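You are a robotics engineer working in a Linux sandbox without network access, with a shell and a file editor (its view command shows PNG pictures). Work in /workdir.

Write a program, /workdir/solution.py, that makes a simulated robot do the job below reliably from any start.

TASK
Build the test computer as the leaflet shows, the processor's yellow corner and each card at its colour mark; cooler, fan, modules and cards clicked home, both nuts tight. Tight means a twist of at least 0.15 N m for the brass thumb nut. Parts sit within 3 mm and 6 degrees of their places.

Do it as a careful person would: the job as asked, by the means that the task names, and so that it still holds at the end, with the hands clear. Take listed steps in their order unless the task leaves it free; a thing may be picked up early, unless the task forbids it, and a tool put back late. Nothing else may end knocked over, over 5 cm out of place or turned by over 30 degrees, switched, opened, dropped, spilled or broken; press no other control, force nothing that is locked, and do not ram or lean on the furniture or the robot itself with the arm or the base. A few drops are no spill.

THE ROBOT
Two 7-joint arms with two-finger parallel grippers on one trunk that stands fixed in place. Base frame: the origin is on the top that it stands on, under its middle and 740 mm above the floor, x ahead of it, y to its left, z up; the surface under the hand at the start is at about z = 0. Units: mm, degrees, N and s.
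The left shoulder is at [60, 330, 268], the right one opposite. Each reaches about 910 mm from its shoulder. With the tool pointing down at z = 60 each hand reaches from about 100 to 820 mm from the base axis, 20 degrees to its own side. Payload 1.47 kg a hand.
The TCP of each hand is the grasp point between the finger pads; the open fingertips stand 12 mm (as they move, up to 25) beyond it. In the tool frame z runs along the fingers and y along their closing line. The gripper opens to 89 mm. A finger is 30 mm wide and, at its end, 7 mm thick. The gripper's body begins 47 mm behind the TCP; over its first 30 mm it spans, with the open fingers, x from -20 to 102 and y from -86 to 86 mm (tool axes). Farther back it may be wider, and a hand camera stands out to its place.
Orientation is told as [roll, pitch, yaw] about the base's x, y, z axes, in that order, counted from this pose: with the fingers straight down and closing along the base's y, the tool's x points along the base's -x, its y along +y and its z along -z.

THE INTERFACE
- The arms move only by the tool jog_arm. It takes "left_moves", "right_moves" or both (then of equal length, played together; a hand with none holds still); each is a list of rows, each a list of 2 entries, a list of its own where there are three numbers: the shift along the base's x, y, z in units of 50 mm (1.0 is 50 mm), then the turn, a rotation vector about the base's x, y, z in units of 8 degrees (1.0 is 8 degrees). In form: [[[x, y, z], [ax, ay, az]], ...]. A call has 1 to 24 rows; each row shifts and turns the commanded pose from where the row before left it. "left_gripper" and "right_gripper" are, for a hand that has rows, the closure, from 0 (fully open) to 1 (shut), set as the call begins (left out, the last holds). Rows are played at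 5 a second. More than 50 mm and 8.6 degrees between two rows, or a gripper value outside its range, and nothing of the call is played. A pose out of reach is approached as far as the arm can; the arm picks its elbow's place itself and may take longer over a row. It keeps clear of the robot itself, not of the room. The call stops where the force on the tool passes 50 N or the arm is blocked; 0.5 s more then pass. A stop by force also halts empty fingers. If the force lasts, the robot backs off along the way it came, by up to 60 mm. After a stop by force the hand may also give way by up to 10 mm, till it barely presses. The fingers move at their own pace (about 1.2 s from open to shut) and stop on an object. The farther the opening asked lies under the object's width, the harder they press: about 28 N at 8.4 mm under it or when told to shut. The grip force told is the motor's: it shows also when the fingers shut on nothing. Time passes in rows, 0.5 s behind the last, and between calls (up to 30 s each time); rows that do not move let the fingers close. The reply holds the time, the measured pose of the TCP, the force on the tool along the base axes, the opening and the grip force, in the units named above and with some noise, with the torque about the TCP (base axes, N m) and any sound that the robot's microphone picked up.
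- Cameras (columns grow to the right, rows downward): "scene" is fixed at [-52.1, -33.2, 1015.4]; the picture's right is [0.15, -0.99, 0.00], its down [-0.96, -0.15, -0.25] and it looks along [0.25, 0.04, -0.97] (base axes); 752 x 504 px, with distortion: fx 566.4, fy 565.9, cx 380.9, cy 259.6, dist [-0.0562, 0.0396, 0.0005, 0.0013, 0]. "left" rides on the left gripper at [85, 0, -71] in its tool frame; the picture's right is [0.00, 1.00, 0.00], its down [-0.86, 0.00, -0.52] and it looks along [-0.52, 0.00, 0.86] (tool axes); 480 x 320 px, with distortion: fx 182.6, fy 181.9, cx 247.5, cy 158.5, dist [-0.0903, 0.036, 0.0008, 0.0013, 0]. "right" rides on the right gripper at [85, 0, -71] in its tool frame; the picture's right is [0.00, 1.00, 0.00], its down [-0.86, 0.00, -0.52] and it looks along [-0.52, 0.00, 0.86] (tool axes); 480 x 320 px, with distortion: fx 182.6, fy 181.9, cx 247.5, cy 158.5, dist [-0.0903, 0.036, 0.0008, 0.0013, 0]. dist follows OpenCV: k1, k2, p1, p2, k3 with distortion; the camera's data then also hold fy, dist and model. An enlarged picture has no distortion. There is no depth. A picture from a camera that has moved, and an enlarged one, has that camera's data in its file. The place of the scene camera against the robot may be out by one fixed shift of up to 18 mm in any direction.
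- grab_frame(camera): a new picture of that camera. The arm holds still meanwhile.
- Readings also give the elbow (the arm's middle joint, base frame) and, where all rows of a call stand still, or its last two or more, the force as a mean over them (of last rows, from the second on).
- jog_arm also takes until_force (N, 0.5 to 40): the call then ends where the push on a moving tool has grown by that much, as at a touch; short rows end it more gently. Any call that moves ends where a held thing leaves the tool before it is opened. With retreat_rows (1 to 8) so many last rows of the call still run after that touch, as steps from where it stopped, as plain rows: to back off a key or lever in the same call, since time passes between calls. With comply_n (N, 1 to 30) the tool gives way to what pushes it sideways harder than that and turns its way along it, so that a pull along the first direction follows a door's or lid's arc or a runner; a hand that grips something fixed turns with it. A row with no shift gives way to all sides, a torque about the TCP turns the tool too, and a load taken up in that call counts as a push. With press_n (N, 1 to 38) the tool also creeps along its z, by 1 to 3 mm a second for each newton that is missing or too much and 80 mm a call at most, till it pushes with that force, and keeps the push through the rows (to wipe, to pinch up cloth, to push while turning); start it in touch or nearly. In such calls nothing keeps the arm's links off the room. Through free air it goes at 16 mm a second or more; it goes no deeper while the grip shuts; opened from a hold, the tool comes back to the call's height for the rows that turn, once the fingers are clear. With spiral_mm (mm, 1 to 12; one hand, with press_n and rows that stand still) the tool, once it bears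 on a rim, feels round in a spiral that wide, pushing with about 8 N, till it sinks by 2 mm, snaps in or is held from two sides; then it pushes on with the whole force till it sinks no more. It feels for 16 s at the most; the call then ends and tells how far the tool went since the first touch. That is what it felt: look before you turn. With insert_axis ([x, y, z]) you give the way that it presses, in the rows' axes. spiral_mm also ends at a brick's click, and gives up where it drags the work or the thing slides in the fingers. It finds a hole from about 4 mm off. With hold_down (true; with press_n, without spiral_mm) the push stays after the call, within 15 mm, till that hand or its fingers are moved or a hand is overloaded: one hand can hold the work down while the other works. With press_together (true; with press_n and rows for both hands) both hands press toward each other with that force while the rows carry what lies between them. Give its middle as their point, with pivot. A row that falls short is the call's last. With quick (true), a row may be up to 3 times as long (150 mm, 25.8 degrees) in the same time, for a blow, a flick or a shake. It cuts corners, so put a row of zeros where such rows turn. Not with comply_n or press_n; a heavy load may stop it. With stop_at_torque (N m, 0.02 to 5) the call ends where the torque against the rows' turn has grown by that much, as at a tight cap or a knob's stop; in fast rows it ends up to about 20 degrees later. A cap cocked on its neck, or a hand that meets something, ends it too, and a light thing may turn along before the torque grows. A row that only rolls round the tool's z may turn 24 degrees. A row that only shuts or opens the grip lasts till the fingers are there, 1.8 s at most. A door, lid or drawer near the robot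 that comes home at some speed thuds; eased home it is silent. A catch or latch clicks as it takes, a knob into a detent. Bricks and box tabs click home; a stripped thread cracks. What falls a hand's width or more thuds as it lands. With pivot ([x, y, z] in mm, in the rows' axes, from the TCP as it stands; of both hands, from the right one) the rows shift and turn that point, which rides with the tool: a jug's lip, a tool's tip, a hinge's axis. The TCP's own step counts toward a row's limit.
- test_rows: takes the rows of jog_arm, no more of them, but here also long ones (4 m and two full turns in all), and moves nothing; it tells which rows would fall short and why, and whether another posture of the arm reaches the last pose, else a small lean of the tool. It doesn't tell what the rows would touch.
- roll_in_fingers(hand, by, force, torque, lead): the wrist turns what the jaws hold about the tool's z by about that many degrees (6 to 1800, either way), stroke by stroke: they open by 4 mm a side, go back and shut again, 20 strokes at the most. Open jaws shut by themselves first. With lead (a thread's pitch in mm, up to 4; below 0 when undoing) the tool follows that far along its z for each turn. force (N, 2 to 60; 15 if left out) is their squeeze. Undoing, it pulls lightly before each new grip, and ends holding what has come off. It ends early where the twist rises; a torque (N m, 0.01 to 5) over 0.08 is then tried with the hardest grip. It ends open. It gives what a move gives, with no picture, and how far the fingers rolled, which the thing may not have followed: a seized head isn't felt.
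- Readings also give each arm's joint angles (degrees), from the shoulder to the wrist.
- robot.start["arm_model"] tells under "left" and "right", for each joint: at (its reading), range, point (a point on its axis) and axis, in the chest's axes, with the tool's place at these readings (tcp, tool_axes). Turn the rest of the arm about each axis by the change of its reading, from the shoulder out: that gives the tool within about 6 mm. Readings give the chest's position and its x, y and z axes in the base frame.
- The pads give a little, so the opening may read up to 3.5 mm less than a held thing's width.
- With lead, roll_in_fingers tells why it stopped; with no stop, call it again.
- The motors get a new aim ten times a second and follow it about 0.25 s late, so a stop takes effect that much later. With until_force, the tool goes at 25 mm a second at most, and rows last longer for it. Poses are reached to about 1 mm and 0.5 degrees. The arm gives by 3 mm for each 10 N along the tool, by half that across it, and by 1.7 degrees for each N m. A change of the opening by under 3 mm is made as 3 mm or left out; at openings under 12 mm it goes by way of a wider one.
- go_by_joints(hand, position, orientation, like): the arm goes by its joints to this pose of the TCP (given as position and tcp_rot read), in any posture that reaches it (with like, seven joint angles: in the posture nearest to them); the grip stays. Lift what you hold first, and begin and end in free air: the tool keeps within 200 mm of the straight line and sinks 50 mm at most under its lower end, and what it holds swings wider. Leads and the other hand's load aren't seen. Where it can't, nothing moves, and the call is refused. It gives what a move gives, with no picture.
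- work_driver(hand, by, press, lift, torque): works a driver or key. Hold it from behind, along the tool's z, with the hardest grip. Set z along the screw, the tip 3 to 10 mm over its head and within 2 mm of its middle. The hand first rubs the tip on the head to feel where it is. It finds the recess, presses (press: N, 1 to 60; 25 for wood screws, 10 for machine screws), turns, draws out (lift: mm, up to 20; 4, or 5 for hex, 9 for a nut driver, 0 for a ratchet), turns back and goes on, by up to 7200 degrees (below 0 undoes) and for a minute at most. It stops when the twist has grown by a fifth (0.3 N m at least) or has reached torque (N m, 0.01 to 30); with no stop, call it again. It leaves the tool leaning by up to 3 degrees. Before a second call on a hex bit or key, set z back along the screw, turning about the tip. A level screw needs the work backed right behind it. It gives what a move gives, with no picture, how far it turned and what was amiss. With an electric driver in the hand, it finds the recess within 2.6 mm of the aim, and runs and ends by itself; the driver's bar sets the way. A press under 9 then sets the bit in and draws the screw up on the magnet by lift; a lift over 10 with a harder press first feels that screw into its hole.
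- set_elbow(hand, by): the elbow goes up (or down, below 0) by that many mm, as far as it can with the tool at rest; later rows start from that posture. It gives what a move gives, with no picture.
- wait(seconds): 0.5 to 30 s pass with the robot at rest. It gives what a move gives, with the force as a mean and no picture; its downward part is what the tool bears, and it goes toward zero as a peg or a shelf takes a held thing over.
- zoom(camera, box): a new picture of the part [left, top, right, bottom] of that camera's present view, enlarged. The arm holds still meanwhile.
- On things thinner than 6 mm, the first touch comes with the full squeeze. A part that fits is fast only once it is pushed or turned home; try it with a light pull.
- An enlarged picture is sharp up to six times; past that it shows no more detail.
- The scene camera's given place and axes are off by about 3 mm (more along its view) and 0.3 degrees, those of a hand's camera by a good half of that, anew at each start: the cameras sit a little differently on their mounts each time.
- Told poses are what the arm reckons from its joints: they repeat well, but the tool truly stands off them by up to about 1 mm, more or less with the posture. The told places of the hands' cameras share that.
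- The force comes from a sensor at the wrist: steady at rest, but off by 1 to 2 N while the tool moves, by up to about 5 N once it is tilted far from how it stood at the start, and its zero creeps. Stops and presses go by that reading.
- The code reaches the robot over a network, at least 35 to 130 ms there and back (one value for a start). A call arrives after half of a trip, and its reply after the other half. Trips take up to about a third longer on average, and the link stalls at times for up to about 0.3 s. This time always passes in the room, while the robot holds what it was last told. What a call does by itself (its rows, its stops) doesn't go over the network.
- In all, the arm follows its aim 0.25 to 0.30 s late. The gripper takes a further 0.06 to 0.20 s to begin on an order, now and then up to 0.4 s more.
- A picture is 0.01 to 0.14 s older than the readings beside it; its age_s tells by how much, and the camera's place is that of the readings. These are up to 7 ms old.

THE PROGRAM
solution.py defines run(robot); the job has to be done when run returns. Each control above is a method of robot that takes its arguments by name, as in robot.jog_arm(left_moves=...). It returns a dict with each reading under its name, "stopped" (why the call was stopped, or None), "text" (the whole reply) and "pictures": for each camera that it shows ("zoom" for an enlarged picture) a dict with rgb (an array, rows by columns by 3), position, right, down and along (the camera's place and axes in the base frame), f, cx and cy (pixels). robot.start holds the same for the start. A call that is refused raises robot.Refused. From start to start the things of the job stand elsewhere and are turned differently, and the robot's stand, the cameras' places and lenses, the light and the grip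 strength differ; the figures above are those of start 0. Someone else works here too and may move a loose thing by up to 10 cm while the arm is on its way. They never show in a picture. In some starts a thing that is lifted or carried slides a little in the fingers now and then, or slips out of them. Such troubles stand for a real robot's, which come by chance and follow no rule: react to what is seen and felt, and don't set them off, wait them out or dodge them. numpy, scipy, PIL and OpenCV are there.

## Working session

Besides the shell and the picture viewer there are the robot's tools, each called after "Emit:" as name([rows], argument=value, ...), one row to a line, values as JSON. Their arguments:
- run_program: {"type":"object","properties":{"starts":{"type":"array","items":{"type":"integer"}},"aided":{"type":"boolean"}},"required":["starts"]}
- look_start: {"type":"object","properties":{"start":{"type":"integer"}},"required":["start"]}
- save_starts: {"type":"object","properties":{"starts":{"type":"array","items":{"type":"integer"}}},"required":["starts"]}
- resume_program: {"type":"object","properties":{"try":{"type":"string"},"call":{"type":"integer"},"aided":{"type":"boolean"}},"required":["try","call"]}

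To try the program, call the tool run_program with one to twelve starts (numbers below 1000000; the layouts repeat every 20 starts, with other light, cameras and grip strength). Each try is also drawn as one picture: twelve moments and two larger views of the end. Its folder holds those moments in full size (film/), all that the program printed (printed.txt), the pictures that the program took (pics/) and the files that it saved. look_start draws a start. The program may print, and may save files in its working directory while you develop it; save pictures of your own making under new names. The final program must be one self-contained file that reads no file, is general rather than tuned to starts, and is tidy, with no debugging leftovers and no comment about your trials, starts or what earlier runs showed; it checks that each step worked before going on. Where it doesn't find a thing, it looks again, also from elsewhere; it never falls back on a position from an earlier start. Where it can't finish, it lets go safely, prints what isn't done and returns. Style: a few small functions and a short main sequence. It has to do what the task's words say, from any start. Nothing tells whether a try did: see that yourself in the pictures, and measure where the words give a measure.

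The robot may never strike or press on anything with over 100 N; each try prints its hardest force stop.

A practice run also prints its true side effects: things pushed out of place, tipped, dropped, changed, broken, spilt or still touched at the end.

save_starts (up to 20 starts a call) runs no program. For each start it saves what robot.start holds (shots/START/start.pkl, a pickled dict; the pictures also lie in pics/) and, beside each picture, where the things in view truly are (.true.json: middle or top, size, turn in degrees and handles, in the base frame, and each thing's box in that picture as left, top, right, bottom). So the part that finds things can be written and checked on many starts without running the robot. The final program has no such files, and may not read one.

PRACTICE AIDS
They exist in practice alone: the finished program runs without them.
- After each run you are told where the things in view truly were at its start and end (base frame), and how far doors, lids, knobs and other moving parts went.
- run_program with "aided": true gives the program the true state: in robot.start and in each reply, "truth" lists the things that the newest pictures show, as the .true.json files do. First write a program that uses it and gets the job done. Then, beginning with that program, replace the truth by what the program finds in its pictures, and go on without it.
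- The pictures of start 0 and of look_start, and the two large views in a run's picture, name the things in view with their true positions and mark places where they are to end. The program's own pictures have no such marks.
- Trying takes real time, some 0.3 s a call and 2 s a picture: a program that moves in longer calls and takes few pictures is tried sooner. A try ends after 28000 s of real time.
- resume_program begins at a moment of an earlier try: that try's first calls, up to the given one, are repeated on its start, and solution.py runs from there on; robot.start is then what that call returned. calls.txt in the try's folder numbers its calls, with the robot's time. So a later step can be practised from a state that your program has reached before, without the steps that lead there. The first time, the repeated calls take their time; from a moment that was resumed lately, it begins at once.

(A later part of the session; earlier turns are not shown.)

Emit:
run_program(starts=[162,163,164,165,167,168,170,171], aided=true)

```text
start 162: the program ran to its end; ended at 638 s after 301 calls; force stops 0; side effects: none; picture: runs/057_start162/film.png
truly, at the start (base frame, mm): test computer chassis middle [333.0, 66.0, 59.0], turned -179.0 degrees; processor middle [324.0, -219.0, 22.0], turned -91.0 degrees; clamp bar middle [347.0, 232.0, 23.0], turned -10.0 degrees; processor cooler middle [312.0, -102.0, 23.0], turned -22.0 degrees; cooler fan middle [323.0, -291.0, 20.0], turned -91.0 degrees; regulator module middle [390.0, -345.0, 33.0], turned -91.0 degrees; memory module middle [268.0, -243.0, 28.0], turned -91.0 degrees; memory module middle [236.0, -243.0, 28.0], turned -91.0 degrees; video card middle [371.0, 366.0, 52.0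], turned -100.0 degrees; sound card middle [363.0, 322.0, 52.0], turned -100.0 degrees; modem card middle [355.0, 278.0, 52.0], turned -100.0 degrees; brass thumb nut middle [244.0, -350.0, 18.0], turned 89.0 degrees; brass thumb nut middle [300.0, -351.0, 18.0], turned 89.0 degrees; card holder middle [362.0, 300.0, 14.0], turned -100.0 degrees; chip holder middle [333.0, -279.0, 14.0], turned -91.0 degrees; computer leaflet middle [629.0, -109.0, 133.0], turned -88.0 degrees
truly, at the end (base frame, mm): test computer chassis middle [333.0, 66.0, 59.0], turned -179.0 degrees; processor middle [324.0, -219.0, 22.0], turned -91.0 degrees; clamp bar middle [347.0, 232.0, 23.0], turned -10.0 degrees; processor cooler middle [312.0, -102.0, 23.0], turned -22.0 degrees; cooler fan middle [323.0, -290.0, 20.0], turned -91.0 degrees; regulator module middle [217.0, 40.0, 39.0], turned -179.0 degrees; memory module middle [269.0, -243.0, 27.0], turned -91.0 degrees; memory module middle [237.0, -242.0, 27.0], turned -91.0 degrees; video card middle [371.0, 366.0, 52.0], turned -100.0 degrees; sound card middle [363.0, 322.0, 52.0], turned -100.0 degrees; modem card middle [355.0, 278.0, 52.0], turned -100.0 degrees; brass thumb nut middle [244.0, -350.0, 18.0], turned 89.0 degrees; brass thumb nut middle [300.0, -350.0, 18.0], turned 89.0 degrees
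, 88.3] r[-0.5, -2.4, 90.8] F[0.1, 0.7, -0.3] g10.0/0  
  #294 627s jog l  p[211.8, 39.4, 168.0] r[-0.5, -2.4, 90.8] F[0.2, 0.5, -0.2] g10.0/0  
  #296 630s jog r {'gripper': 0.02} p[344.8, -349.7, 500.5] r[0.0, 0.0, -180.0] F[-0.1, 1.1, 0.7] g86.8/0  
  #298 633s jog l {'gripper': 0.78} p[211.8, 39.5, 167.8] r[-0.5, -2.4, 90.8] F[0.4, 0.5, -0.2] g20.0/0  
  #299 634s go_ r  p[344.8, -349.7, 500.4] r[0.0, 0.0, -180.0] F[-0.2, 1.4, 0.8] g86.8/0 [16, -27, -11, 96, -6, 111, 3] 
  #300 635s go_ l  p[327.7, 123.9, 363.5] r[-3.3, 1.2, 130.8] F[0.2, 0.4, -0.2] g20.0/0 [57, -29, -13, 122, -9, 86, -3] 
  #301 638s go_ l  p[344.9, 349.0, 499.9] r[0.0, -0.1, -179.9] F[0.3, 0.5, -0.4] g20.0/0 [55, -35, -30, 95, -19, 115, 21] 
RESULT built real 1103 cpu 301 zoo 138/108 go_ 56/111 jog 96/122 wai 11/7                                                                                                                                                                                                                                                                                                                                                                                                                                                                                                                                                                                                                                                                                                                                                                                                                                                                                                                                                                                                                                                                                                                                                                                                                                                                                                                                                                                                                                                                                                                                                                                                                                                                   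                                                                                                  .

start 163: the program ran to its end; ended at 262 s after 139 calls; force stops 0; side effects: none; picture: runs/057_start163/film.png
truly, at the start (base frame, mm): test computer chassis middle [267.0, 17.0, 59.0], turned 156.0 degrees; processor middle [333.0, -198.0, 22.0], turned -87.0 degrees; clamp bar middle [325.0, 250.0, 23.0], turned -22.0 degrees; processor cooler middle [406.0, -210.0, 35.0], turned -87.0 degrees; cooler fan middle [336.0, -270.0, 20.0], turned -87.0 degrees; regulator module middle [407.0, -320.0, 33.0], turned -87.0 degrees; memory module middle [279.0, -226.0, 28.0], turned -87.0 degrees; memory module middle [247.0, -227.0, 28.0], turned -87.0 degrees; video card middle [375.0, 377.0, 52.0], turned -112.0 degrees; sound card middle [359.0, 335.0, 52.0], turned -112.0 degrees; modem card middle [342.0, 293.0, 52.0], turned -112.0 degrees; brass thumb nut middle [363.0, -362.0, 10.0], turned -175.0 degrees; brass thumb nut middle [296.0, -333.0, 18.0], turned -97.0 degrees; computer leaflet middle [610.0, 14.0, 133.0], turned -88.0 degrees; chip holder middle [346.0, -258.0, 14.0], turned -87.0 degrees; card holder middle [353.0, 314.0, 14.0], turned -112.0 degrees
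truly, at the end (base frame, mm): test computer chassis middle [267.0, 17.0, 59.0], turned 156.0 degrees; processor middle [333.0, -198.0, 22.0], turned -87.0 degrees; clamp bar middle [325.0, 251.0, 23.0], turned -21.0 degrees; processor cooler middle [406.0, -210.0, 35.0], turned -87.0 degrees; cooler fan middle [336.0, -270.0, 20.0], turned -87.0 degrees; regulator module middle [407.0, -320.0, 33.0], turned -87.0 degrees; memory module middle [279.0, -226.0, 28.0], turned -87.0 degrees; memory module middle [247.0, -227.0, 28.0], turned -87.0 degrees; video card middle [375.0, 377.0, 52.0], turned -112.0 degrees; sound card middle [359.0, 335.0, 52.0], turned -112.0 degrees; modem card middle [263.0, -10.0, 59.0], turned 156.0 degrees; brass thumb nut middle [363.0, -362.0, 10.0], turned -175.0 degrees; brass thumb nut middle [296.0, -333.0, 18.0], turned -97.0 degrees
r': 0.89} p[270.9, -5.7, 98.0] r[-0.2, -0.1, 66.3] F[-0.1, -0.4, -0.3] g9.9/0  
  #132 251s jog r  p[270.1, -5.6, 117.6] r[-0.2, -0.2, 66.3] F[0.3, -0.1, -0.5] g9.9/0  
  #133 253s jog r  p[269.9, -5.6, 168.0] r[-0.2, -0.2, 66.3] F[0.0, 0.0, -0.5] g9.9/0  
  #135 256s jog r {'gripper': 0.78} p[269.9, -5.7, 167.8] r[-0.2, -0.1, 66.3] F[-0.1, 0.1, -0.5] g20.0/0  
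  #137 259s go_ r  p[362.2, -114.9, 362.5] r[-2.3, 1.3, 128.8] F[-0.1, -0.1, -0.3] g20.0/0 [5, -25, 24, 117, 9, 83, 78] 
  #138 261s go_ r  p[344.9, -349.9, 500.1] r[0.0, 0.1, 179.9] F[-0.2, -0.1, -0.5] g20.0/0 [14, -27, -11, 96, -5, 111, 3] 
  #139 262s go_ l  p[344.7, 349.9, 500.1] r[0.1, 0.1, -180.0] F[-0.4, -0.1, 0.3] g82.4/0 [55, -35, -30, 95, -19, 115, 21] 
RESULT built real 469 cpu 101 zoo 57/33 go_ 28/34 jog 49/47 wai 5/2                                                                                                                                                                                                                                                                                                                                                                                                                                                                                                                                                                                                                                                                                                                                                                                                                                                                                                                                                                                                                                                                                                                                                                                                                                                                                                                                                                                                                                                                                                                                                                                                                                                                                                                                                                     .

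start 164: the program ran to its end; ended at 764 s after 269 calls; force stops 0; side effects: none; picture: runs/057_start164/film.png
truly, at the start (base frame, mm): test computer chassis middle [232.0, 54.0, 59.0], turned -171.0 degrees; processor middle [319.0, -198.0, 22.0], turned -90.0 degrees; clamp bar middle [367.0, 224.0, 23.0], turned 2.0 degrees; processor cooler middle [400.0, -144.0, 28.0], turned -78.0 degrees; cooler fan middle [320.0, -270.0, 20.0], turned -90.0 degrees; regulator module middle [388.0, -323.0, 33.0], turned -90.0 degrees; memory module middle [264.0, -223.0, 28.0], turned -90.0 degrees; memory module middle [232.0, -223.0, 28.0], turned -90.0 degrees; video card middle [363.0, 361.0, 52.0], turned -88.0 degrees; sound card middle [365.0, 316.0, 52.0], turned -88.0 degrees; modem card middle [366.0, 271.0, 52.0], turned -88.0 degrees; brass thumb nut middle [206.0, -325.0, 11.0], turned -93.0 degrees; brass thumb nut middle [298.0, -330.0, 18.0], turned 90.0 degrees; chip holder middle [330.0, -258.0, 14.0], turned -90.0 degrees; computer leaflet middle [627.0, 48.0, 133.0], turned -88.0 degrees; card holder middle [368.0, 294.0, 14.0], turned -88.0 degrees
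truly, at the end (base frame, mm): test computer chassis middle [232.0, 54.0, 59.0], turned -171.0 degrees; processor middle [319.0, -197.0, 22.0], turned -90.0 degrees; clamp bar middle [367.0, 224.0, 23.0], turned 2.0 degrees; processor cooler middle [400.0, -143.0, 28.0], turned -78.0 degrees; cooler fan middle [319.0, -269.0, 20.0], turned -90.0 degrees; regulator module middle [387.0, -321.0, 33.0], turned -90.0 degrees; memory module middle [264.0, -222.0, 27.0], turned -90.0 degrees; memory module middle [149.0, 128.0, 32.0], turned 9.0 degrees; video card middle [363.0, 361.0, 52.0], turned -88.0 degrees; sound card middle [365.0, 316.0, 52.0], turned -88.0 degrees; modem card middle [366.0, 271.0, 52.0], turned -88.0 degrees; brass thumb nut middle [206.0, -325.0, 11.0], turned -93.0 degrees; brass thumb nut middle [297.0, -329.0, 18.0], turned 90.0 degrees
.0, 70.4] r[0.7, -0.2, 9.3] F[-0.2, -0.1, 0.1] g12.0/0  
  #262 754s jog r  p[151.8, 128.7, 168.2] r[0.7, -0.2, 9.3] F[-0.4, -0.1, -0.1] g12.0/0  
  #264 756s jog r {'gripper': 0.75} p[151.8, 128.8, 168.1] r[0.7, -0.2, 9.3] F[-0.1, 0.0, 0.0] g22.1/0  
  #266 759s jog l {'gripper': 0.39} p[345.1, 350.1, 499.8] r[-0.2, 0.2, -179.9] F[0.4, 0.1, -0.2] g54.3/0  
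  #267 761s go_ r  p[382.7, -63.4, 350.5] r[3.0, -3.1, -85.2] F[-0.1, 0.0, -0.2] g22.1/0 [37, -12, 5, 110, -3, 82, -53] 
  #268 763s go_ r  p[345.0, -350.0, 500.8] r[-0.1, 0.1, 180.0] F[-0.1, -0.3, 0.2] g22.1/0 [14, -27, -11, 96, -5, 111, 3] 
  #269 764s go_ l  p[345.0, 350.2, 499.8] r[-0.2, 0.2, -179.9] F[0.5, 0.1, -0.5] g54.3/0 [55, -35, -30, 95, -19, 115, 21] 
RESULT built real 1181 cpu 357 zoo 88/62 go_ 63/145 jog 113/165 wai 5/2                                                                                                                                                                                                                                                                                                                                                                                                                                                                                                                                                                                                                                                                                                                                                                                                                                                                                                                                                                                                                                                                                                                                                                                                                                                                                                                                                                                                                                                                                                                                                                                                                                                                                                                                                                     .

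start 165: the program ran to its end; ended at 525 s after 223 calls; force stops 0; side effects: none; picture: runs/057_start165/film.png
truly, at the start (base frame, mm): test computer chassis middle [292.0, 73.0, 59.0], turned -88.0 degrees; processor middle [275.0, -145.0, 22.0], turned -90.0 degrees; clamp bar middle [313.0, 280.0, 23.0], turned -1.0 degrees; processor cooler middle [347.0, -160.0, 35.0], turned -90.0 degrees; cooler fan middle [275.0, -217.0, 20.0], turned -90.0 degrees; regulator module middle [343.0, -270.0, 33.0], turned -90.0 degrees; memory module middle [220.0, -170.0, 28.0], turned -90.0 degrees; memory module middle [188.0, -170.0, 28.0], turned -90.0 degrees; video card middle [315.0, 416.0, 52.0], turned -91.0 degrees; sound card middle [314.0, 371.0, 52.0], turned -91.0 degrees; modem card middle [314.0, 326.0, 52.0], turned -91.0 degrees; brass thumb nut middle [166.0, -312.0, 11.0], turned 140.0 degrees; brass thumb nut middle [253.0, -277.0, 18.0], turned 90.0 degrees; computer leaflet middle [572.0, 146.0, 133.0], turned -90.0 degrees; card holder middle [317.0, 350.0, 14.0], turned -91.0 degrees; chip holder middle [285.0, -205.0, 14.0], turned -90.0 degrees
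truly, at the end (base frame, mm): test computer chassis middle [292.0, 73.0, 59.0], turned -88.0 degrees; processor middle [275.0, -145.0, 22.0], turned -90.0 degrees; clamp bar middle [313.0, 280.0, 23.0], turned -1.0 degrees; processor cooler middle [347.0, -160.0, 35.0], turned -90.0 degrees; cooler fan middle [275.0, -217.0, 20.0], turned -90.0 degrees; regulator module middle [343.0, -270.0, 33.0], turned -90.0 degrees; memory module middle [220.0, -170.0, 28.0], turned -90.0 degrees; memory module middle [188.0, -170.0, 28.0], turned -90.0 degrees; video card middle [315.0, 416.0, 52.0], turned -91.0 degrees; sound card middle [316.0, 121.0, 60.0], turned -88.0 degrees; modem card middle [314.0, 326.0, 52.0], turned -91.0 degrees; brass thumb nut middle [166.0, -312.0, 11.0], turned 140.0 degrees; brass thumb nut middle [253.0, -277.0, 18.0], turned 90.0 degrees
306.4, 125.8, 103.6] r[-1.0, 11.1, -178.4] F[0.5, 0.3, -0.3] g10.0/0  
  #216 515s jog r  p[306.3, 126.1, 123.8] r[-1.1, 11.1, -178.4] F[0.4, 0.2, -0.5] g10.0/0  
  #217 516s jog r  p[305.8, 126.0, 169.3] r[-1.0, 11.1, -178.4] F[0.5, 0.5, -0.4] g10.0/0  
  #219 519s jog r {'gripper': 0.78} p[305.8, 126.0, 169.2] r[-1.0, 11.1, -178.4] F[0.5, 0.3, -0.2] g20.0/0  
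  #221 522s go_ r  p[446.1, -108.6, 356.4] r[5.4, 7.6, 178.8] F[0.4, -0.1, -0.6] g20.0/0 [38, -9, -3, 107, -10, 80, 38] 
  #222 524s go_ r  p[345.0, -349.7, 500.1] r[-0.1, 0.2, 179.9] F[0.5, 0.2, -0.6] g20.0/0 [15, -27, -11, 96, -5, 111, 3] 
  #223 525s go_ l  p[344.9, 349.9, 499.7] r[-0.1, 0.0, 180.0] F[-0.3, 0.1, 0.3] g84.8/0 [55, -35, -30, 95, -19, 115, 21] 
RESULT built real 933 cpu 224 zoo 70/47 go_ 54/117 jog 94/131 wai 5/2                                                                                                                                                                                                                                                                                                                                                                                                                                                                                                                                                                                                                                                                                                                                                                                                                                                                                                                                                                                                                                                                                                                                                                                                                                                                                                                                                                                                                                                                                                                                                                                                                                                                                                                                                                     .

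start 167: the program ran to its end; ended at 938 s after 343 calls; force stops 0; side effects: none; picture: runs/057_start167/film.png
truly, at the start (base frame, mm): test computer chassis middle [199.0, 128.0, 59.0], turned -179.0 degrees; processor middle [282.0, -102.0, 22.0], turned -87.0 degrees; clamp bar middle [244.0, 320.0, 23.0], turned -4.0 degrees; processor cooler middle [354.0, -113.0, 35.0], turned -87.0 degrees; cooler fan middle [285.0, -174.0, 20.0], turned -87.0 degrees; regulator module middle [356.0, -223.0, 33.0], turned -87.0 degrees; memory module middle [227.0, -129.0, 28.0], turned -87.0 degrees; memory module middle [196.0, -131.0, 28.0], turned -87.0 degrees; video card middle [254.0, 457.0, 52.0], turned -94.0 degrees; sound card middle [251.0, 412.0, 52.0], turned -94.0 degrees; modem card middle [248.0, 367.0, 52.0], turned -94.0 degrees; brass thumb nut middle [210.0, -237.0, 18.0], turned 93.0 degrees; brass thumb nut middle [274.0, -247.0, 18.0], turned 36.0 degrees; computer leaflet middle [566.0, 136.0, 133.0], turned -87.0 degrees; chip holder middle [295.0, -161.0, 14.0], turned -87.0 degrees; card holder middle [252.0, 390.0, 14.0], turned -94.0 degrees
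truly, at the end (base frame, mm): test computer chassis middle [199.0, 128.0, 59.0], turned -179.0 degrees; processor middle [289.0, -98.0, 22.0], turned -90.0 degrees; clamp bar middle [244.0, 320.0, 23.0], turned -4.0 degrees; processor cooler middle [356.0, -111.0, 35.0], turned -88.0 degrees; cooler fan middle [290.0, -170.0, 20.0], turned -88.0 degrees; regulator module middle [356.0, -220.0, 33.0], turned -88.0 degrees; memory module middle [128.0, 188.0, 33.0], turned 1.0 degrees; memory module middle [197.0, -127.0, 28.0], turned -88.0 degrees; video card middle [254.0, 457.0, 52.0], turned -94.0 degrees; sound card middle [251.0, 412.0, 52.0], turned -94.0 degrees; modem card middle [248.0, 367.0, 52.0], turned -94.0 degrees; brass thumb nut middle [210.0, -233.0, 18.0], turned 92.0 degrees; brass thumb nut middle [274.0, -244.0, 18.0], turned 35.0 degrees
7.3, 68.6] r[0.8, 1.6, 1.3] F[-0.5, -1.4, 0.8] g12.1/0  
  #336 926s jog r  p[143.7, 186.5, 168.5] r[0.8, 1.6, 1.2] F[-0.2, -1.4, 0.7] g12.1/0  
  #338 929s jog r {'gripper': 0.75} p[143.7, 186.5, 168.3] r[0.8, 1.6, 1.2] F[-0.3, -1.3, 0.8] g22.0/0  
  #340 932s jog l {'gripper': 0.38} p[344.9, 349.3, 499.3] r[0.2, 0.1, 179.9] F[-0.2, -0.6, 0.0] g54.7/0  
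  #341 934s go_ r  p[395.0, -40.3, 360.0] r[2.0, -1.3, -88.6] F[-0.6, -1.3, 0.4] g22.0/0 [44, -7, -2, 103, -3, 83, -49] 
  #342 937s go_ r  p[345.0, -349.3, 500.2] r[-0.1, -0.1, -179.8] F[-0.3, -1.2, 0.6] g22.0/0 [16, -27, -11, 96, -5, 111, 3] 
  #343 938s go_ l  p[344.9, 349.3, 499.3] r[0.2, 0.1, 179.9] F[-0.3, -0.6, -0.1] g54.7/0 [55, -36, -30, 95, -19, 115, 21] 
RESULT built real 1345 cpu 450 zoo 109/61 go_ 82/189 jog 145/194 wai 7/3                                                                                                                                                                                                                                                                                                                                                                                                                                                                                                                                                                                                                                                                                                                                                                                                                                                                                                                                                                                                                                                                                                                                                                                                                                                                                                                                                                                                                                                                                                                                                                                                                                                                                                                                                                     .

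start 168: the program ran to its end; ended at 328 s after 183 calls; force stops 0; side effects: none; picture: runs/057_start168/film.png
truly, at the start (base frame, mm): test computer chassis middle [194.0, 29.0, 59.0], turned -87.0 degrees; processor middle [232.0, -196.0, 22.0], turned -90.0 degrees; clamp bar middle [222.0, 221.0, 23.0], turned -2.0 degrees; processor cooler middle [304.0, -211.0, 35.0], turned -90.0 degrees; cooler fan middle [233.0, -268.0, 20.0], turned -90.0 degrees; regulator module middle [301.0, -321.0, 33.0], turned -90.0 degrees; memory module middle [177.0, -221.0, 28.0], turned -90.0 degrees; memory module middle [145.0, -222.0, 28.0], turned -90.0 degrees; video card middle [228.0, 358.0, 52.0], turned -92.0 degrees; sound card middle [226.0, 313.0, 52.0], turned -92.0 degrees; modem card middle [224.0, 268.0, 52.0], turned -92.0 degrees; brass thumb nut middle [320.0, -359.0, 11.0], turned 11.0 degrees; brass thumb nut middle [233.0, -336.0, 18.0], turned 127.0 degrees; computer leaflet middle [518.0, 34.0, 133.0], turned -89.0 degrees; chip holder middle [243.0, -256.0, 14.0], turned -90.0 degrees; card holder middle [228.0, 291.0, 14.0], turned -92.0 degrees
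truly, at the end (base frame, mm): test computer chassis middle [194.0, 29.0, 59.0], turned -87.0 degrees; processor middle [232.0, -196.0, 22.0], turned -90.0 degrees; clamp bar middle [222.0, 221.0, 23.0], turned -2.0 degrees; processor cooler middle [304.0, -211.0, 35.0], turned -90.0 degrees; cooler fan middle [233.0, -268.0, 20.0], turned -90.0 degrees; regulator module middle [224.0, -88.0, 39.0], turned -87.0 degrees; memory module middle [176.0, -221.0, 28.0], turned -90.0 degrees; memory module middle [144.0, -222.0, 28.0], turned -90.0 degrees; video card middle [228.0, 358.0, 52.0], turned -92.0 degrees; sound card middle [226.0, 313.0, 52.0], turned -92.0 degrees; modem card middle [224.0, 268.0, 52.0], turned -92.0 degrees; brass thumb nut middle [321.0, -359.0, 11.0], turned 10.0 degrees; brass thumb nut middle [233.0, -336.0, 18.0], turned 127.0 degrees
p[240.6, -92.1, 89.8] r[0.3, 0.3, 2.5] F[-0.1, 0.3, -0.4] g9.9/0  
  #176 317s jog r  p[240.4, -91.9, 168.2] r[0.3, 0.3, 2.5] F[-0.4, 0.3, -0.2] g9.9/0  
  #178 320s jog r {'gripper': 0.78} p[240.4, -91.9, 168.1] r[0.3, 0.3, 2.5] F[-0.2, 0.5, -0.2] g20.1/0  
  #180 323s jog l {'gripper': 0.28} p[344.9, 350.0, 500.2] r[-0.1, 0.1, 179.9] F[-0.3, -0.2, -0.2] g63.9/0  
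  #181 325s go_ r  p[337.4, -156.0, 348.8] r[0.1, 2.1, -83.2] F[0.0, 0.4, -0.3] g20.1/0 [20, -30, 8, 125, 6, 84, -70] 
  #182 328s go_ r  p[344.8, -350.4, 500.5] r[0.1, 0.1, 179.7] F[0.0, 0.2, -0.1] g20.1/0 [14, -27, -11, 96, -5, 111, 3] 
  #183 328s go_ l  p[344.9, 350.0, 500.2] r[-0.1, 0.1, 179.9] F[-0.3, 0.0, -0.2] g63.9/0 [55, -35, -30, 95, -19, 115, 21] 
RESULT built real 605 cpu 127 zoo 79/43 go_ 37/56 jog 60/78 wai 7/4                                                                                                                                                                                                                                                                                                                                                                                                                                                                                                                                                                                                                                                                                                                                                                                                                                                                                                                                                                                                                                                                                                                                                                                                                                                                                                                                                                                                                                                                                                                                                                                                                                                                                                                                                                     .

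start 170: the program ran to its end; ended at 528 s after 233 calls; force stops 0; side effects: none; picture: runs/057_start170/film.png
truly, at the start (base frame, mm): test computer chassis middle [301.0, 25.0, 59.0], turned 167.0 degrees; processor middle [331.0, -190.0, 22.0], turned -94.0 degrees; clamp bar middle [354.0, 239.0, 23.0], turned -14.0 degrees; processor cooler middle [401.0, -211.0, 35.0], turned -94.0 degrees; cooler fan middle [325.0, -262.0, 20.0], turned -94.0 degrees; regulator module middle [389.0, -320.0, 33.0], turned -94.0 degrees; memory module middle [274.0, -211.0, 28.0], turned -94.0 degrees; memory module middle [242.0, -208.0, 28.0], turned -94.0 degrees; video card middle [386.0, 372.0, 52.0], turned -104.0 degrees; sound card middle [376.0, 329.0, 52.0], turned -104.0 degrees; modem card middle [365.0, 285.0, 52.0], turned -104.0 degrees; brass thumb nut middle [251.0, -372.0, 8.0], turned 72.0 degrees; brass thumb nut middle [187.0, -291.0, 8.0], turned 47.0 degrees; chip holder middle [336.0, -251.0, 14.0], turned -94.0 degrees; computer leaflet middle [617.0, 22.0, 133.0], turned -93.0 degrees; card holder middle [373.0, 307.0, 14.0], turned -104.0 degrees
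truly, at the end (base frame, mm): test computer chassis middle [301.0, 25.0, 59.0], turned 167.0 degrees; processor middle [331.0, -189.0, 22.0], turned -95.0 degrees; clamp bar middle [354.0, 239.0, 23.0], turned -14.0 degrees; processor cooler middle [401.0, -210.0, 35.0], turned -95.0 degrees; cooler fan middle [325.0, -261.0, 20.0], turned -95.0 degrees; regulator module middle [388.0, -319.0, 33.0], turned -95.0 degrees; memory module middle [282.0, -210.0, 28.0], turned -95.0 degrees; memory module middle [252.0, 125.0, 32.0], turned 167.0 degrees; video card middle [386.0, 372.0, 52.0], turned -104.0 degrees; sound card middle [376.0, 329.0, 52.0], turned -104.0 degrees; modem card middle [365.0, 285.0, 52.0], turned -104.0 degrees; brass thumb nut middle [251.0, -372.0, 8.0], turned 72.0 degrees; brass thumb nut middle [187.0, -291.0, 8.0], turned 47.0 degrees
26.2, 67.6] r[0.1, 1.4, 166.7] F[0.2, 0.3, -0.3] g12.0/0  
  #226 518s jog l  p[250.7, 126.7, 167.8] r[0.0, 1.4, 166.9] F[0.2, 0.0, -0.2] g12.0/0  
  #228 521s jog r {'gripper': 0.39} p[345.0, -350.0, 500.0] r[0.1, -0.2, 180.0] F[0.1, 0.0, -0.1] g54.4/0  
  #230 524s jog l {'gripper': 0.75} p[250.7, 126.7, 168.7] r[0.0, 1.4, 166.9] F[0.1, -0.1, 0.0] g22.1/0  
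  #231 524s go_ r  p[345.0, -350.0, 500.0] r[0.1, -0.2, 180.0] F[-0.1, 0.1, -0.3] g54.4/0 [15, -27, -11, 96, -5, 111, 3] 
  #232 526s go_ l  p[361.5, 216.1, 341.5] r[-2.4, 2.0, 174.5] F[0.2, 0.2, -0.3] g22.1/0 [72, -40, -34, 126, -24, 89, 40] 
  #233 528s go_ l  p[344.9, 349.8, 500.4] r[0.1, 0.0, -180.0] F[0.2, 0.2, -0.1] g22.1/0 [55, -35, -30, 94, -19, 116, 21] 
RESULT built real 869 cpu 205 zoo 72/43 go_ 47/94 jog 109/149 wai 5/2                                                                                                                                                                                                                                                                                                                                                                                                                                                                                                                                                                                                                                                                                                                                                                                                                                                                                                                                                                                                                                                                                                                                                                                                                                                                                                                                                                                                                                                                                                                                                                                                                                                                                                                                                                     .

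start 171: the program ran to its end; ended at 921 s after 339 calls; force stops 0; side effects: none; picture: runs/057_start171/film.png
truly, at the start (base frame, mm): test computer chassis middle [343.0, 6.0, 59.0], turned -95.0 degrees; processor middle [325.0, -195.0, 22.0], turned -90.0 degrees; clamp bar middle [330.0, 242.0, 23.0], turned 13.0 degrees; processor cooler middle [397.0, -210.0, 35.0], turned -90.0 degrees; cooler fan middle [325.0, -267.0, 20.0], turned -90.0 degrees; regulator module middle [393.0, -320.0, 33.0], turned -90.0 degrees; memory module middle [270.0, -220.0, 28.0], turned -90.0 degrees; memory module middle [238.0, -220.0, 28.0], turned -90.0 degrees; video card middle [300.0, 376.0, 52.0], turned -77.0 degrees; sound card middle [310.0, 332.0, 52.0], turned -77.0 degrees; modem card middle [320.0, 288.0, 52.0], turned -77.0 degrees; brass thumb nut middle [254.0, -364.0, 11.0], turned 179.0 degrees; brass thumb nut middle [303.0, -327.0, 18.0], turned 90.0 degrees; computer leaflet middle [618.0, 2.0, 133.0], turned -85.0 degrees; chip holder middle [335.0, -255.0, 14.0], turned -90.0 degrees; card holder middle [317.0, 311.0, 14.0], turned -77.0 degrees
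truly, at the end (base frame, mm): test computer chassis middle [343.0, 6.0, 59.0], turned -95.0 degrees; processor middle [325.0, -195.0, 22.0], turned -90.0 degrees; clamp bar middle [330.0, 242.0, 23.0], turned 13.0 degrees; processor cooler middle [397.0, -210.0, 35.0], turned -90.0 degrees; cooler fan middle [325.0, -267.0, 20.0], turned -90.0 degrees; regulator module middle [393.0, -320.0, 33.0], turned -90.0 degrees; memory module middle [270.0, -220.0, 28.0], turned -90.0 degrees; memory module middle [238.0, -220.0, 28.0], turned -90.0 degrees; video card middle [376.0, 92.0, 59.0], turned -95.0 degrees; sound card middle [310.0, 331.0, 52.0], turned -77.0 degrees; modem card middle [320.0, 288.0, 52.0], turned -77.0 degrees; brass thumb nut middle [254.0, -364.0, 11.0], turned 179.0 degrees; brass thumb nut middle [303.0, -327.0, 18.0], turned 90.0 degrees
} p[343.9, 98.9, 101.3] r[1.1, -30.8, -5.7] F[0.1, 0.6, -0.2] g10.0/0  
  #332 911s jog r  p[344.2, 98.5, 121.4] r[1.2, -30.8, -5.7] F[0.0, 0.8, -0.4] g10.0/0  
  #333 912s jog r  p[344.2, 98.8, 172.4] r[1.2, -30.8, -5.7] F[0.0, 1.0, -0.6] g10.0/0  
  #335 915s jog r {'gripper': 0.78} p[344.1, 98.8, 172.3] r[1.1, -30.8, -5.7] F[-0.1, 0.8, -0.4] g20.0/0  
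  #337 918s go_ r  p[470.6, -157.3, 361.3] r[19.9, -13.4, -105.1] F[0.6, 1.1, -0.8] g20.0/0 [39, -11, -4, 110, -25, 79, -37] 
  #338 920s go_ r  p[345.0, -350.4, 499.9] r[-0.1, 0.3, 179.9] F[0.0, 0.9, -0.7] g20.0/0 [16, -28, -12, 96, -6, 111, 4] 
  #339 920s go_ l  p[344.8, 349.7, 499.7] r[0.1, 0.1, 179.9] F[0.2, -0.3, 1.0] g83.2/0 [55, -36, -30, 95, -19, 115, 21] 
RESULT built real 1351 cpu 445 zoo 122/84 go_ 81/193 jog 127/157 wai 9/6                                                                                                                                                                                                                                                                                                                                                                                                                                                                                                                                                                                                                                                                                                                                                                                                                                                                                                                                                                                                                                                                                                                                                                                                                                                                                                                                                                                                                                                                                                                                                                                                                                                                                                                                                                     .
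```

```bash
cd /workdir && export PYTHONPATH=$PYTHONPATH:dev && cp -r src v/src_c15c && python3 dev/sum.py 057 '[0-9]' 3500
```

```text
##### 057_start162 3 regulator#33: pick right tilt 0.7 tool tilt 0.0 mid [0 4.2 32.5] Rr90 Rr82 [g1.6] DROP l60 [g0.0] 
   !! regulator: dropped on purpose
      Cs84 Cr78 Cr97 Pr97 Cr79 Fn37(#59 0,-1,-0,0,-0,-0) Fn68(#60 -5,2,-0,-0,0,-0) My84(#61 -3,0,-0,-0,5,-0) My60 Cd82 Cd80 Cd89 Br73 Nt81 Nt75 {rec#69 REGULATOR 0.78 x1 [395 -319 13] tilt 106} surveyed s76 [] {rec#70 REGULATOR 0.77 x2 [392 -317 20] tilt 101} pick right tilt 100.5 tool tilt 10.5 mid [21.9 -0 24.1] Rr47(#71 0,-1,-0,0,-0,0) Rr44(#72 -0,-1,-0,-0,-0,0) edge [0.0 0.4 1.2] [-0.5 0.3 0.8] [g22.8] 
   !! regulator: the fingers missed it
      Cs84 Cr84 Cr98 Pr95 Cr79 Fn32(#78 -0,1,0,0,-0,0) Fn69 My80 My74 Cd83 Cd79 Cd89 Br74 Nt81 Nt76 {rec#88 REGULATOR 0.79 x1 [399 -311 14] tilt 107} surveyed s125 [] {rec#89 REGULATOR 0.86 x2 [395 -313 14] tilt 107} pick right tilt 107.4 tool tilt 0.0 mid [1.2 0.0 23.2] Rr75 Rr68 
   !! regulator: the fingers met something
      Cs84 Cr84 Cr98 Pr97 Cr79 Fn68 My86 My73 Cd84 Cd79 Cd89 Br74 Nt85 Nt76 {rec#106 REGULATOR 0.78 x1 [399 -311 14] tilt 107} surveyed s170 [] {rec#107 REGULATOR 0.83 x2 [395 -309 20] tilt 103} push right [-9.0 33.8 0] tool tilt 5.7 z 10.8 [g0.0] pushed [-9 31.9 -0.1] {rec#108 REGULATOR 0.76 x2 [386 -292 19] tilt 105} pick right tilt 104.9 tool tilt 30.0 mid [-30.1 -0 8.7] Rr61 Rr56 
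   !! regulator: the fingers met something
      Cs84 Cr84 Cr97 Pr97 Cr79 Fn71 My71 My74 Cd84 Cd79 Cd89 Br72 Nt83 Nt72 {rec#125 REGULATOR 0.73 x1 [391 -295 24] tilt 110} surveyed s234 [] {rec#126 REGULATOR 0.84 x2 [386 -296 14] tilt 107} pick right tilt 107.3 tool tilt 45.7 mid [-31.7 0.3 8.3] Rr81 Rr77 edge [-5.2 0.2 4.6] [-0.1 1 1.4] [g65.6] pick left tilt 45.0 tool tilt 45.0 mid [0 -4.2 32.5] Rr82 Rr72 [g1.6] Fs92 Rr89 tilt 0.5 seat 35.0 0.0 Cs84 Cs91 touch 7.6 press 1 [-1.8 0.9 0]
RESULT built real 1103 cpu 301 zoo 138/108 go_ 56/111 jog 96/122 wai 11/7
##### 057_start163 6 card#28: pick left tilt 1.6 tool tilt 0.0 mid [-6.1 -6.7 40.3] Cd59 Cd69 [g1.7] DROP l60 [g0.0] 
   !! card: dropped on purpose
      Cs81 Cr81 Cr93 Pr95 Cr81 Fn67 Rr81 My84 My78 Cd73 Cd78 Br49(#59 0,0,-0,0,-0,-0) Nt85 Nt90 {rec#62 CARD 0.85 x1 [328 269 20] tilt 77} surveyed s70 [] {rec#63 CARD 0.75 x2 [331 271 27] tilt 80} pick left tilt 79.6 tool tilt 0.0 mid [30.9 -5.0 21.8] Cd68 Cd73 edge [0.2 -0.0 7.9] [-0.3 0 -0.1] [g69.3] pick right tilt 45.0 tool tilt 45.0 mid [6.1 6.7 40.3] Cd55 Cd55 [g1.7] Fs91 Cd75 Cd74 Cd74 tilt -0.7 seat 30.4 0.0 Cs83 Cs77 touch 5.2 press 1 [0.0 0.4 1.2]
RESULT built real 469 cpu 101 zoo 57/33 go_ 28/34 jog 49/47 wai 5/2
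##### 057_start164 5 mem#36: pick right tilt 0.1 tool tilt 20.0 mid [0.7 0 22.8] My89 My87 [g3.9] DROP l60 [g0.0] 
   !! memory module: dropped on purpose
      Cs81 Cr84 Cr96 Pr95 Cr75 Fn40(#59 -3,-0,0,-0,0,0) Fn68(#60 -7,-3,0,-0,0,-0) Rr88 My60(#62 -1,1,-0,-0,5,-0) Cd80 Cd84 Cd65 Br69 Nt76 Nt71 {rec#69 MEMORY 0.79 x1 [249 -221 15] tilt 58} surveyed s81 [] {rec#70 MEMORY 0.46 x2 [250 -220 18] tilt 57} push left [0 50 0] tool tilt 3.3 z 10.6 [g0.0] <#98 TOUCH> pushed [-0.6 11.4 0.2] {rec#71 MEMORY 0.69 x2 [251 -210 18] tilt 60} push left [0 50 0] tool tilt 18.4 z 12.6 [g0.0] pushed [0.1 47.4 -1.5] {rec#72 MEMORY 0.39 x2 [251 -209 17] tilt 61} push left [0 50 0] tool tilt 5.7 z 8.0 [g0.0] <#136 TOUCH> pushed [-0.9 19.1 1.4] {rec#73 MEMORY 0.68 x2 [251 -208 17] tilt 60} push right [0 50 0] tool tilt 25.6 z 12.2 [g0.0] pushed [0 47.1 0] {rec#74 MEMORY 0.42 x2 [250 -208 19] tilt 57} push left [0 50 0] tool tilt 2.4 z 2.0 [g0.0] pushed [0 47.1 0.2] {rec#75 MEMORY 0.50 x2 [251 -164 18] tilt 58} push left [0 50 0] tool tilt 10.4 z 13.5 [g0.0] pushed [-0.2 47.2 0.1] {rec#76 MEMORY 0.52 x2 [252 -164 16] tilt 64} pick left tilt 64.4 tool tilt 25.5 mid [37.9 0 19.8] My89 My88 edge [-0.6 -0.6 4.3] [0.6 0.1 0.4] [g30.8] pick right tilt 45.0 tool tilt 45.0 mid [-0 0 18.2] My58 My61 [g4.5] Fs96 My81 tilt -1.7 seat 35.0 -90.0 Cs82 Cs81 touch 5.0 press 1 [-0.5 0.3 0.4]
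RESULT built real 1181 cpu 357 zoo 88/62 go_ 63/145 jog 113/165 wai 5/2
##### 057_start165 7 card#28: pick left tilt 2.5 tool tilt 0.0 mid [-6.1 -6.7 40.3] Cd65 Cd69 [g1.6] DROP l100 <#43 heard: thud> [g0.0] 
   !! card: dropped on purpose
      Cs78 Cr78 Cr76 Pr94 Cr88 Fn67 Rr90 My69 My74 Cd68 Cd97 Br67 Nt91 Nt59 {rec#63 CARD 0.75 x1 [317 351 44] tilt 46} surveyed s68 [] {rec#64 CARD 0.67 x2 [318 352 45] tilt 45} push right [40 0 0] tool tilt 4.5 z 18.7 [g0.0] pushed [38.6 0.3 -0.4] {rec#65 CARD 0.58 x2 [341 354 37] tilt 52} push left [-30.3 17.5 0] tool tilt 15.6 z 27.6 [g0.0] pushed [-28.9 17.2 0.6] {rec#66 CARD 0.71 x2 [319 361 37] tilt 57} push right [40 0 0] tool tilt 17.6 z 31.7 [g0.0] <#130 TOUCH> pushed [28.4 -0.4 -0.3] {rec#67 CARD 0.64 x2 [333 361 37] tilt 55} pick left tilt 55.3 tool tilt 29.0 mid [59.0 4.7 36.8] Cd80 Cd82 edge [-3.2 0.3 4.8] [-0.3 -0.3 1.5] [g70.8] pick right tilt 44.9 tool tilt 45.8 mid [2.9 6.7 43.3] Cd64 Cd73 [g1.6] Fs91 Cd84 tilt -0.5 seat 35.0 0.0 Cs80 Cs73 touch 9.2 press 1 [0.1 2.5 -2.8]
RESULT built real 933 cpu 224 zoo 70/47 go_ 54/117 jog 94/131 wai 5/2
##### 057_start167 4 mem#28: pick right tilt 0.2 tool tilt 0.0 mid [-0 0 18.2] My84 My84(#46 0,0,0,-0,6,0) [g3.6] DROP l40 [g0.0] 
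   !! memory module: dropped on purpose
      Cs80 Cr66 Cr70 Pr97 Cr83 Fn55 Rr83 My87 Cd75 Cd89 Cd80 Br66 Nt82 Nt90 {rec#61 MEMORY 0.77 x1 [246 -125 15] tilt 62} surveyed s70 [] {rec#62 MEMORY 0.74 x2 [247 -125 17] tilt 61} push left [0 50 0] tool tilt 11.6 z 6.9 [g0.0] <#87 TOUCH> pushed [0.1 10.8 -0.2] {rec#63 MEMORY 0.63 x2 [247 -122 16] tilt 65} push left [0 50 0] tool tilt 11.2 z 10.1 [g0.0] pushed [-0.3 47.5 -0.7] {rec#64 MEMORY 0.20 x2 [252 -117 44] tilt 62} {rec#65 MEMORY 0.76 x2 [248 -121 15] tilt 69} push left [0 50 0] tool tilt 4.2 z 9.9 [g0.0] pushed [0 47.4 0.3] {rec#66 MEMORY 0.68 x2 [248 -121 14] tilt 68} push left [0 50 0] tool tilt 9.9 z 6.2 [g0.0] pushed [0.3 47.5 -0.1] {rec#67 MEMORY 0.64 x2 [248 -119 13] tilt 76} push right [0 50 0] tool tilt 23.5 z 6.1 [g0.0] pushed [0.2 47.2 -0.4] {rec#68 MEMORY 0.19 x2 [246 -90 39] tilt 89} {rec#69 MEMORY 0.68 x2 [248 -120 14] tilt 95} push right [0 50 0] tool tilt 6.5 z 1.3 [g0.0] <#186 TOUCH> pushed [0.1 16 0.6] {rec#70 MEMORY 0.56 x2 [250 -108 12] tilt 88} push left [0 20 0] tool tilt 18.7 z 0.5 [g0.0] <#205 TOUCH> pushed [-1.1 15.6 1.8] {rec#71 MEMORY 0.67 x2 [247 -97 12] tilt 91} push right [0 50 0] tool tilt 18.3 z 0.5 [g0.0] <#224 TOUCH> pushed [0.4 21.8 0.8] {rec#72 MEMORY 0.59 x2 [250 -86 12] tilt 90} push right [0 25 0] tool tilt 11.6 z 2.9 [g0.0] pushed [0.1 23.3 0.3] 
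   !! memory module: it cannot be got into a good grip
      Cs78 Cr61 Cr72 Pr95 Cr83 Fn68 Rr69 My87 Cd74 Cd83 Cd83 Br66 Nt87 Nt89 {rec#87 MEMORY 0.59 x1 [251 -65 15] tilt 88} surveyed s269 [] {rec#88 MEMORY 0.66 x2 [250 -62 11] tilt 81} pick left tilt 80.5 tool tilt 0.0 mid [37.6 0.8 17.1] My72 My63 edge [-0.3 -0.6 4.4] [-0.3 -0.1 0.5] [g30.8] pick right tilt 44.9 tool tilt 44.9 mid [15 -0 18.2] My63 My66 [g4.9] Fs94 My88 tilt -0.7 seat 23.7 -90.0 Cs80 Cs86 touch 4.7 press 1 [-0.2 -0.2 -0.4]
RESULT built real 1345 cpu 450 zoo 109/61 go_ 82/189 jog 145/194 wai 7/3
##### 057_start168 3 regulator#26: pick right tilt 0.8 tool tilt 10.0 mid [-1.7 4.2 34.6] Rr72 Rr79 [g1.5] DROP l100 [g0.0] 
   !! regulator: dropped on purpose
      Cs85 Cr53 Cr91 Pr95 Cr81 Fn70 My87 My77 Cd77 Cd70 Cd67 Br70 Nt89 Nt87 {rec#61 REGULATOR 0.82 x1 [303 -287 12] tilt 107} surveyed s66 [] {rec#62 REGULATOR 0.74 x2 [303 -287 13] tilt 107} pick right tilt 106.9 tool tilt 0.0 mid [1.2 -0.0 23.6] Rr73 Rr81 
   !! regulator: the fingers met something
      Cs85 Cr87(#66 -5,0,-2,-0,-0,0) Cr89 Pr92(#68 5,0,-0,0,-0,-0) Cr86 Fn72 My58(#71 -5,0,-0,-0,3,0) My90 Cd76 Cd69 Cd68 Br70 Nt82 Nt87 {rec#79 REGULATOR 0.81 x1 [303 -287 11] tilt 107} surveyed s111 [] {rec#80 REGULATOR 0.74 x2 [302 -285 19] tilt 101} pick left tilt 101.3 tool tilt 0.0 mid [21.9 0.9 24.3] Rr61 Rr66 edge [0.0 0.4 3.8] [-0.2 -0.1 -0.1] [g40.5] pick right tilt 44.8 tool tilt 44.8 mid [15 4.2 32.5] Rr62 Rr54 [g2.4] Fs80 Rr74 Rr83 tilt -0.1 seat 35.0 0.0 Cs91 Cs93 touch 5.0 press 1 [-1.0 0.0 -0]
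RESULT built real 605 cpu 127 zoo 79/43 go_ 37/56 jog 60/78 wai 7/4
##### 057_start170 5 mem#27: pick left tilt 0.0 tool tilt 0.0 mid [-0 0 18.2] My83 My81 [g3.5] DROP l110 <#42 heard: thud> [g0.0] 
   !! memory module: dropped on purpose
      Cs85 Cr96 Cr94 Pr95 Cr81 Fn67 Rr88 My81(#54 1,0,0,-0,5,0) Cd84 Cd71 Cd77 Br70 Nt83 Nt85 {rec#61 MEMORY 0.68 x1 [257 -208 21] tilt 98} surveyed s69 [] {rec#62 MEMORY 0.80 x2 [256 -207 18] tilt 81} push left [0 50 0] tool tilt 3.4 z 0.5 [g0.0] <#90 TOUCH> pushed [0.4 16 0.5] {rec#63 MEMORY 0.74 x2 [257 -192 20] tilt 87} push left [0 50 0] tool tilt 1.4 z 3.6 [g0.0] <#109 TOUCH> pushed [0.8 22.4 1.7] {rec#64 MEMORY 0.60 x2 [257 -194 20] tilt 85} push left [0 50 0] tool tilt 5.3 z 1.5 [g0.0] pushed [0 47.1 0] {rec#65 MEMORY 0.60 x2 [263 -155 17] tilt 87} pick right tilt 87.1 tool tilt 0.0 mid [37.9 -0 21.5] My79 My77 edge [0.0 0.1 8.4] [-0.3 -0.4 0.7] [g30.7] pick left tilt 45.0 tool tilt 45.0 mid [-0 0 18.2] My65 My65 [g4.0] Fs92 My94 tilt 0.6 seat 32.7 -90.0 Cs82 Cs87 touch 7.0 press 0 [-4.7 -1.8 -4.0] Fs90 My92 tilt 0.4 seat 30.7 -90.0 Cs83 Cs71 touch 4.2 press 1 [-1.1 0.4 0.8]
RESULT built real 869 cpu 205 zoo 72/43 go_ 47/94 jog 109/149 wai 5/2
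##### 057_start171 8 card#29: pick left tilt 3.0 tool tilt 0.0 mid [-6.1 -6.7 40.3] Cd67 Cd73 [g1.6] DROP l70 [g0.0] 
   !! card: dropped on purpose
      Cs73 Cr89 Cr76 Pr95 Cr80 Fn67 Rr84 My87(#56 1,0,0,-0,5,0) My61 Cd72 Cd62 Br66 Nt75 Nt85 {rec#63 CARD 0.75 x1 [309 359 43] tilt 46} surveyed s71 [] {rec#64 CARD 0.70 x2 [307 357 44] tilt 46} push left [50 0 0] tool tilt 15.5 z 37.6 [g0.0] pushed [46.9 -0.1 -1.1] {rec#65 CARD 0.63 x2 [308 359 41] tilt 46} push left [5 -8.6 0] tool tilt 0.9 z 47.4 [g0.0] pushed [3.4 -6.8 0.5] {rec#66 CARD 0.65 x2 [307 358 46] tilt 45} push right [14.4 3.8 0] tool tilt 2.6 z 25.9 [g0.0] pushed [12.3 2.3 0] {rec#67 CARD 0.57 x2 [312 356 45] tilt 45} pick left tilt 44.9 tool tilt 24.0 mid [-24.5 5.9 12.2] Cd67(#68 4,6,-0,-0,0,3) Cd60 <#153 TOUCH> 
   !! card: the left hand met something
      Cs72 Cr93 Cr77 Pr95 Cr81 Fn67 Rr81 My88 My68 Cd73 Cd61 Br68 Nt82 Nt88 {rec#84 CARD 0.76 x1 [313 360 43] tilt 46} surveyed s177 [] {rec#85 CARD 0.74 x2 [311 360 45] tilt 45} push left [-9.6 -2.5 0] tool tilt 4.4 z 30.2 [g0.0] pushed [-7.7 -2.1 0.2] {rec#86 CARD 0.70 x2 [306 359 42] tilt 47} push right [43.4 11.6 0] tool tilt 12.8 z 24.0 [g0.0] pushed [42.2 11.4 -0.3] <#218 right hand out of reach, approached as far as the arm can: row 3 (row 3: the arm is stretched; short by 29.0 mm and 0.0 degrees)> <#219 right hand out of reach, approached as far as the arm can: row 1 (row 1: the arm is stretched; short by 20.0 mm and 0.0 degrees)> <#220 right hand out of reach, approached as far as the arm can: row 1 (row 1: the arm is stretched; short by 11.0 mm and 0.0 degrees)> <#221 right hand out of reach, approached as far as the arm can: row 1 (row 1: the arm is stretched; short by 10.0 mm and 0.0 degrees)> <#222 right hand out of reach, approached as far as the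 arm can: row 1 (row 1: the arm is stretched; short by 9.0 mm and 0.0 degrees)> 
   !! card: the right hand was held up
      Cs72 Cr95 Cr76 Pr95 Cr79 Fn68 Rr86 My87 My63 Cd73 Cd74 Br65 Nt82 Nt89 {rec#101 CARD 0.80 x1 [331 367 37] tilt 51} surveyed s249 [] {rec#102 CARD 0.76 x2 [329 366 38] tilt 51} push left [-30 0 0] tool tilt 17.1 z 0.5 [g0.0] pushed [-27.9 0.7 -0.1] {rec#103 CARD 0.79 x2 [330 367 37] tilt 51} pick left tilt 51.2 tool tilt 42.3 mid [-48.5 -4.1 23.1] Cd63 Cd74 edge [0.5 -0.2 6.1] [3.1 -1.1 2.5] [g69.2] pick right tilt 45.0 tool tilt 52.2 mid [-7.1 -6.7 54.4] Cd66 Cd77 [g1.6] Fs88 Cd68 Cd70 Cd70 tilt -0.5 seat 35.0 0.0 Cs90 Cs90 touch 6.6 press 1 [-0.9 -1.9 0.5]
RESULT built real 1351 cpu 445 zoo 122/84 go_ 81/193 jog 127/157 wai 9/6
```

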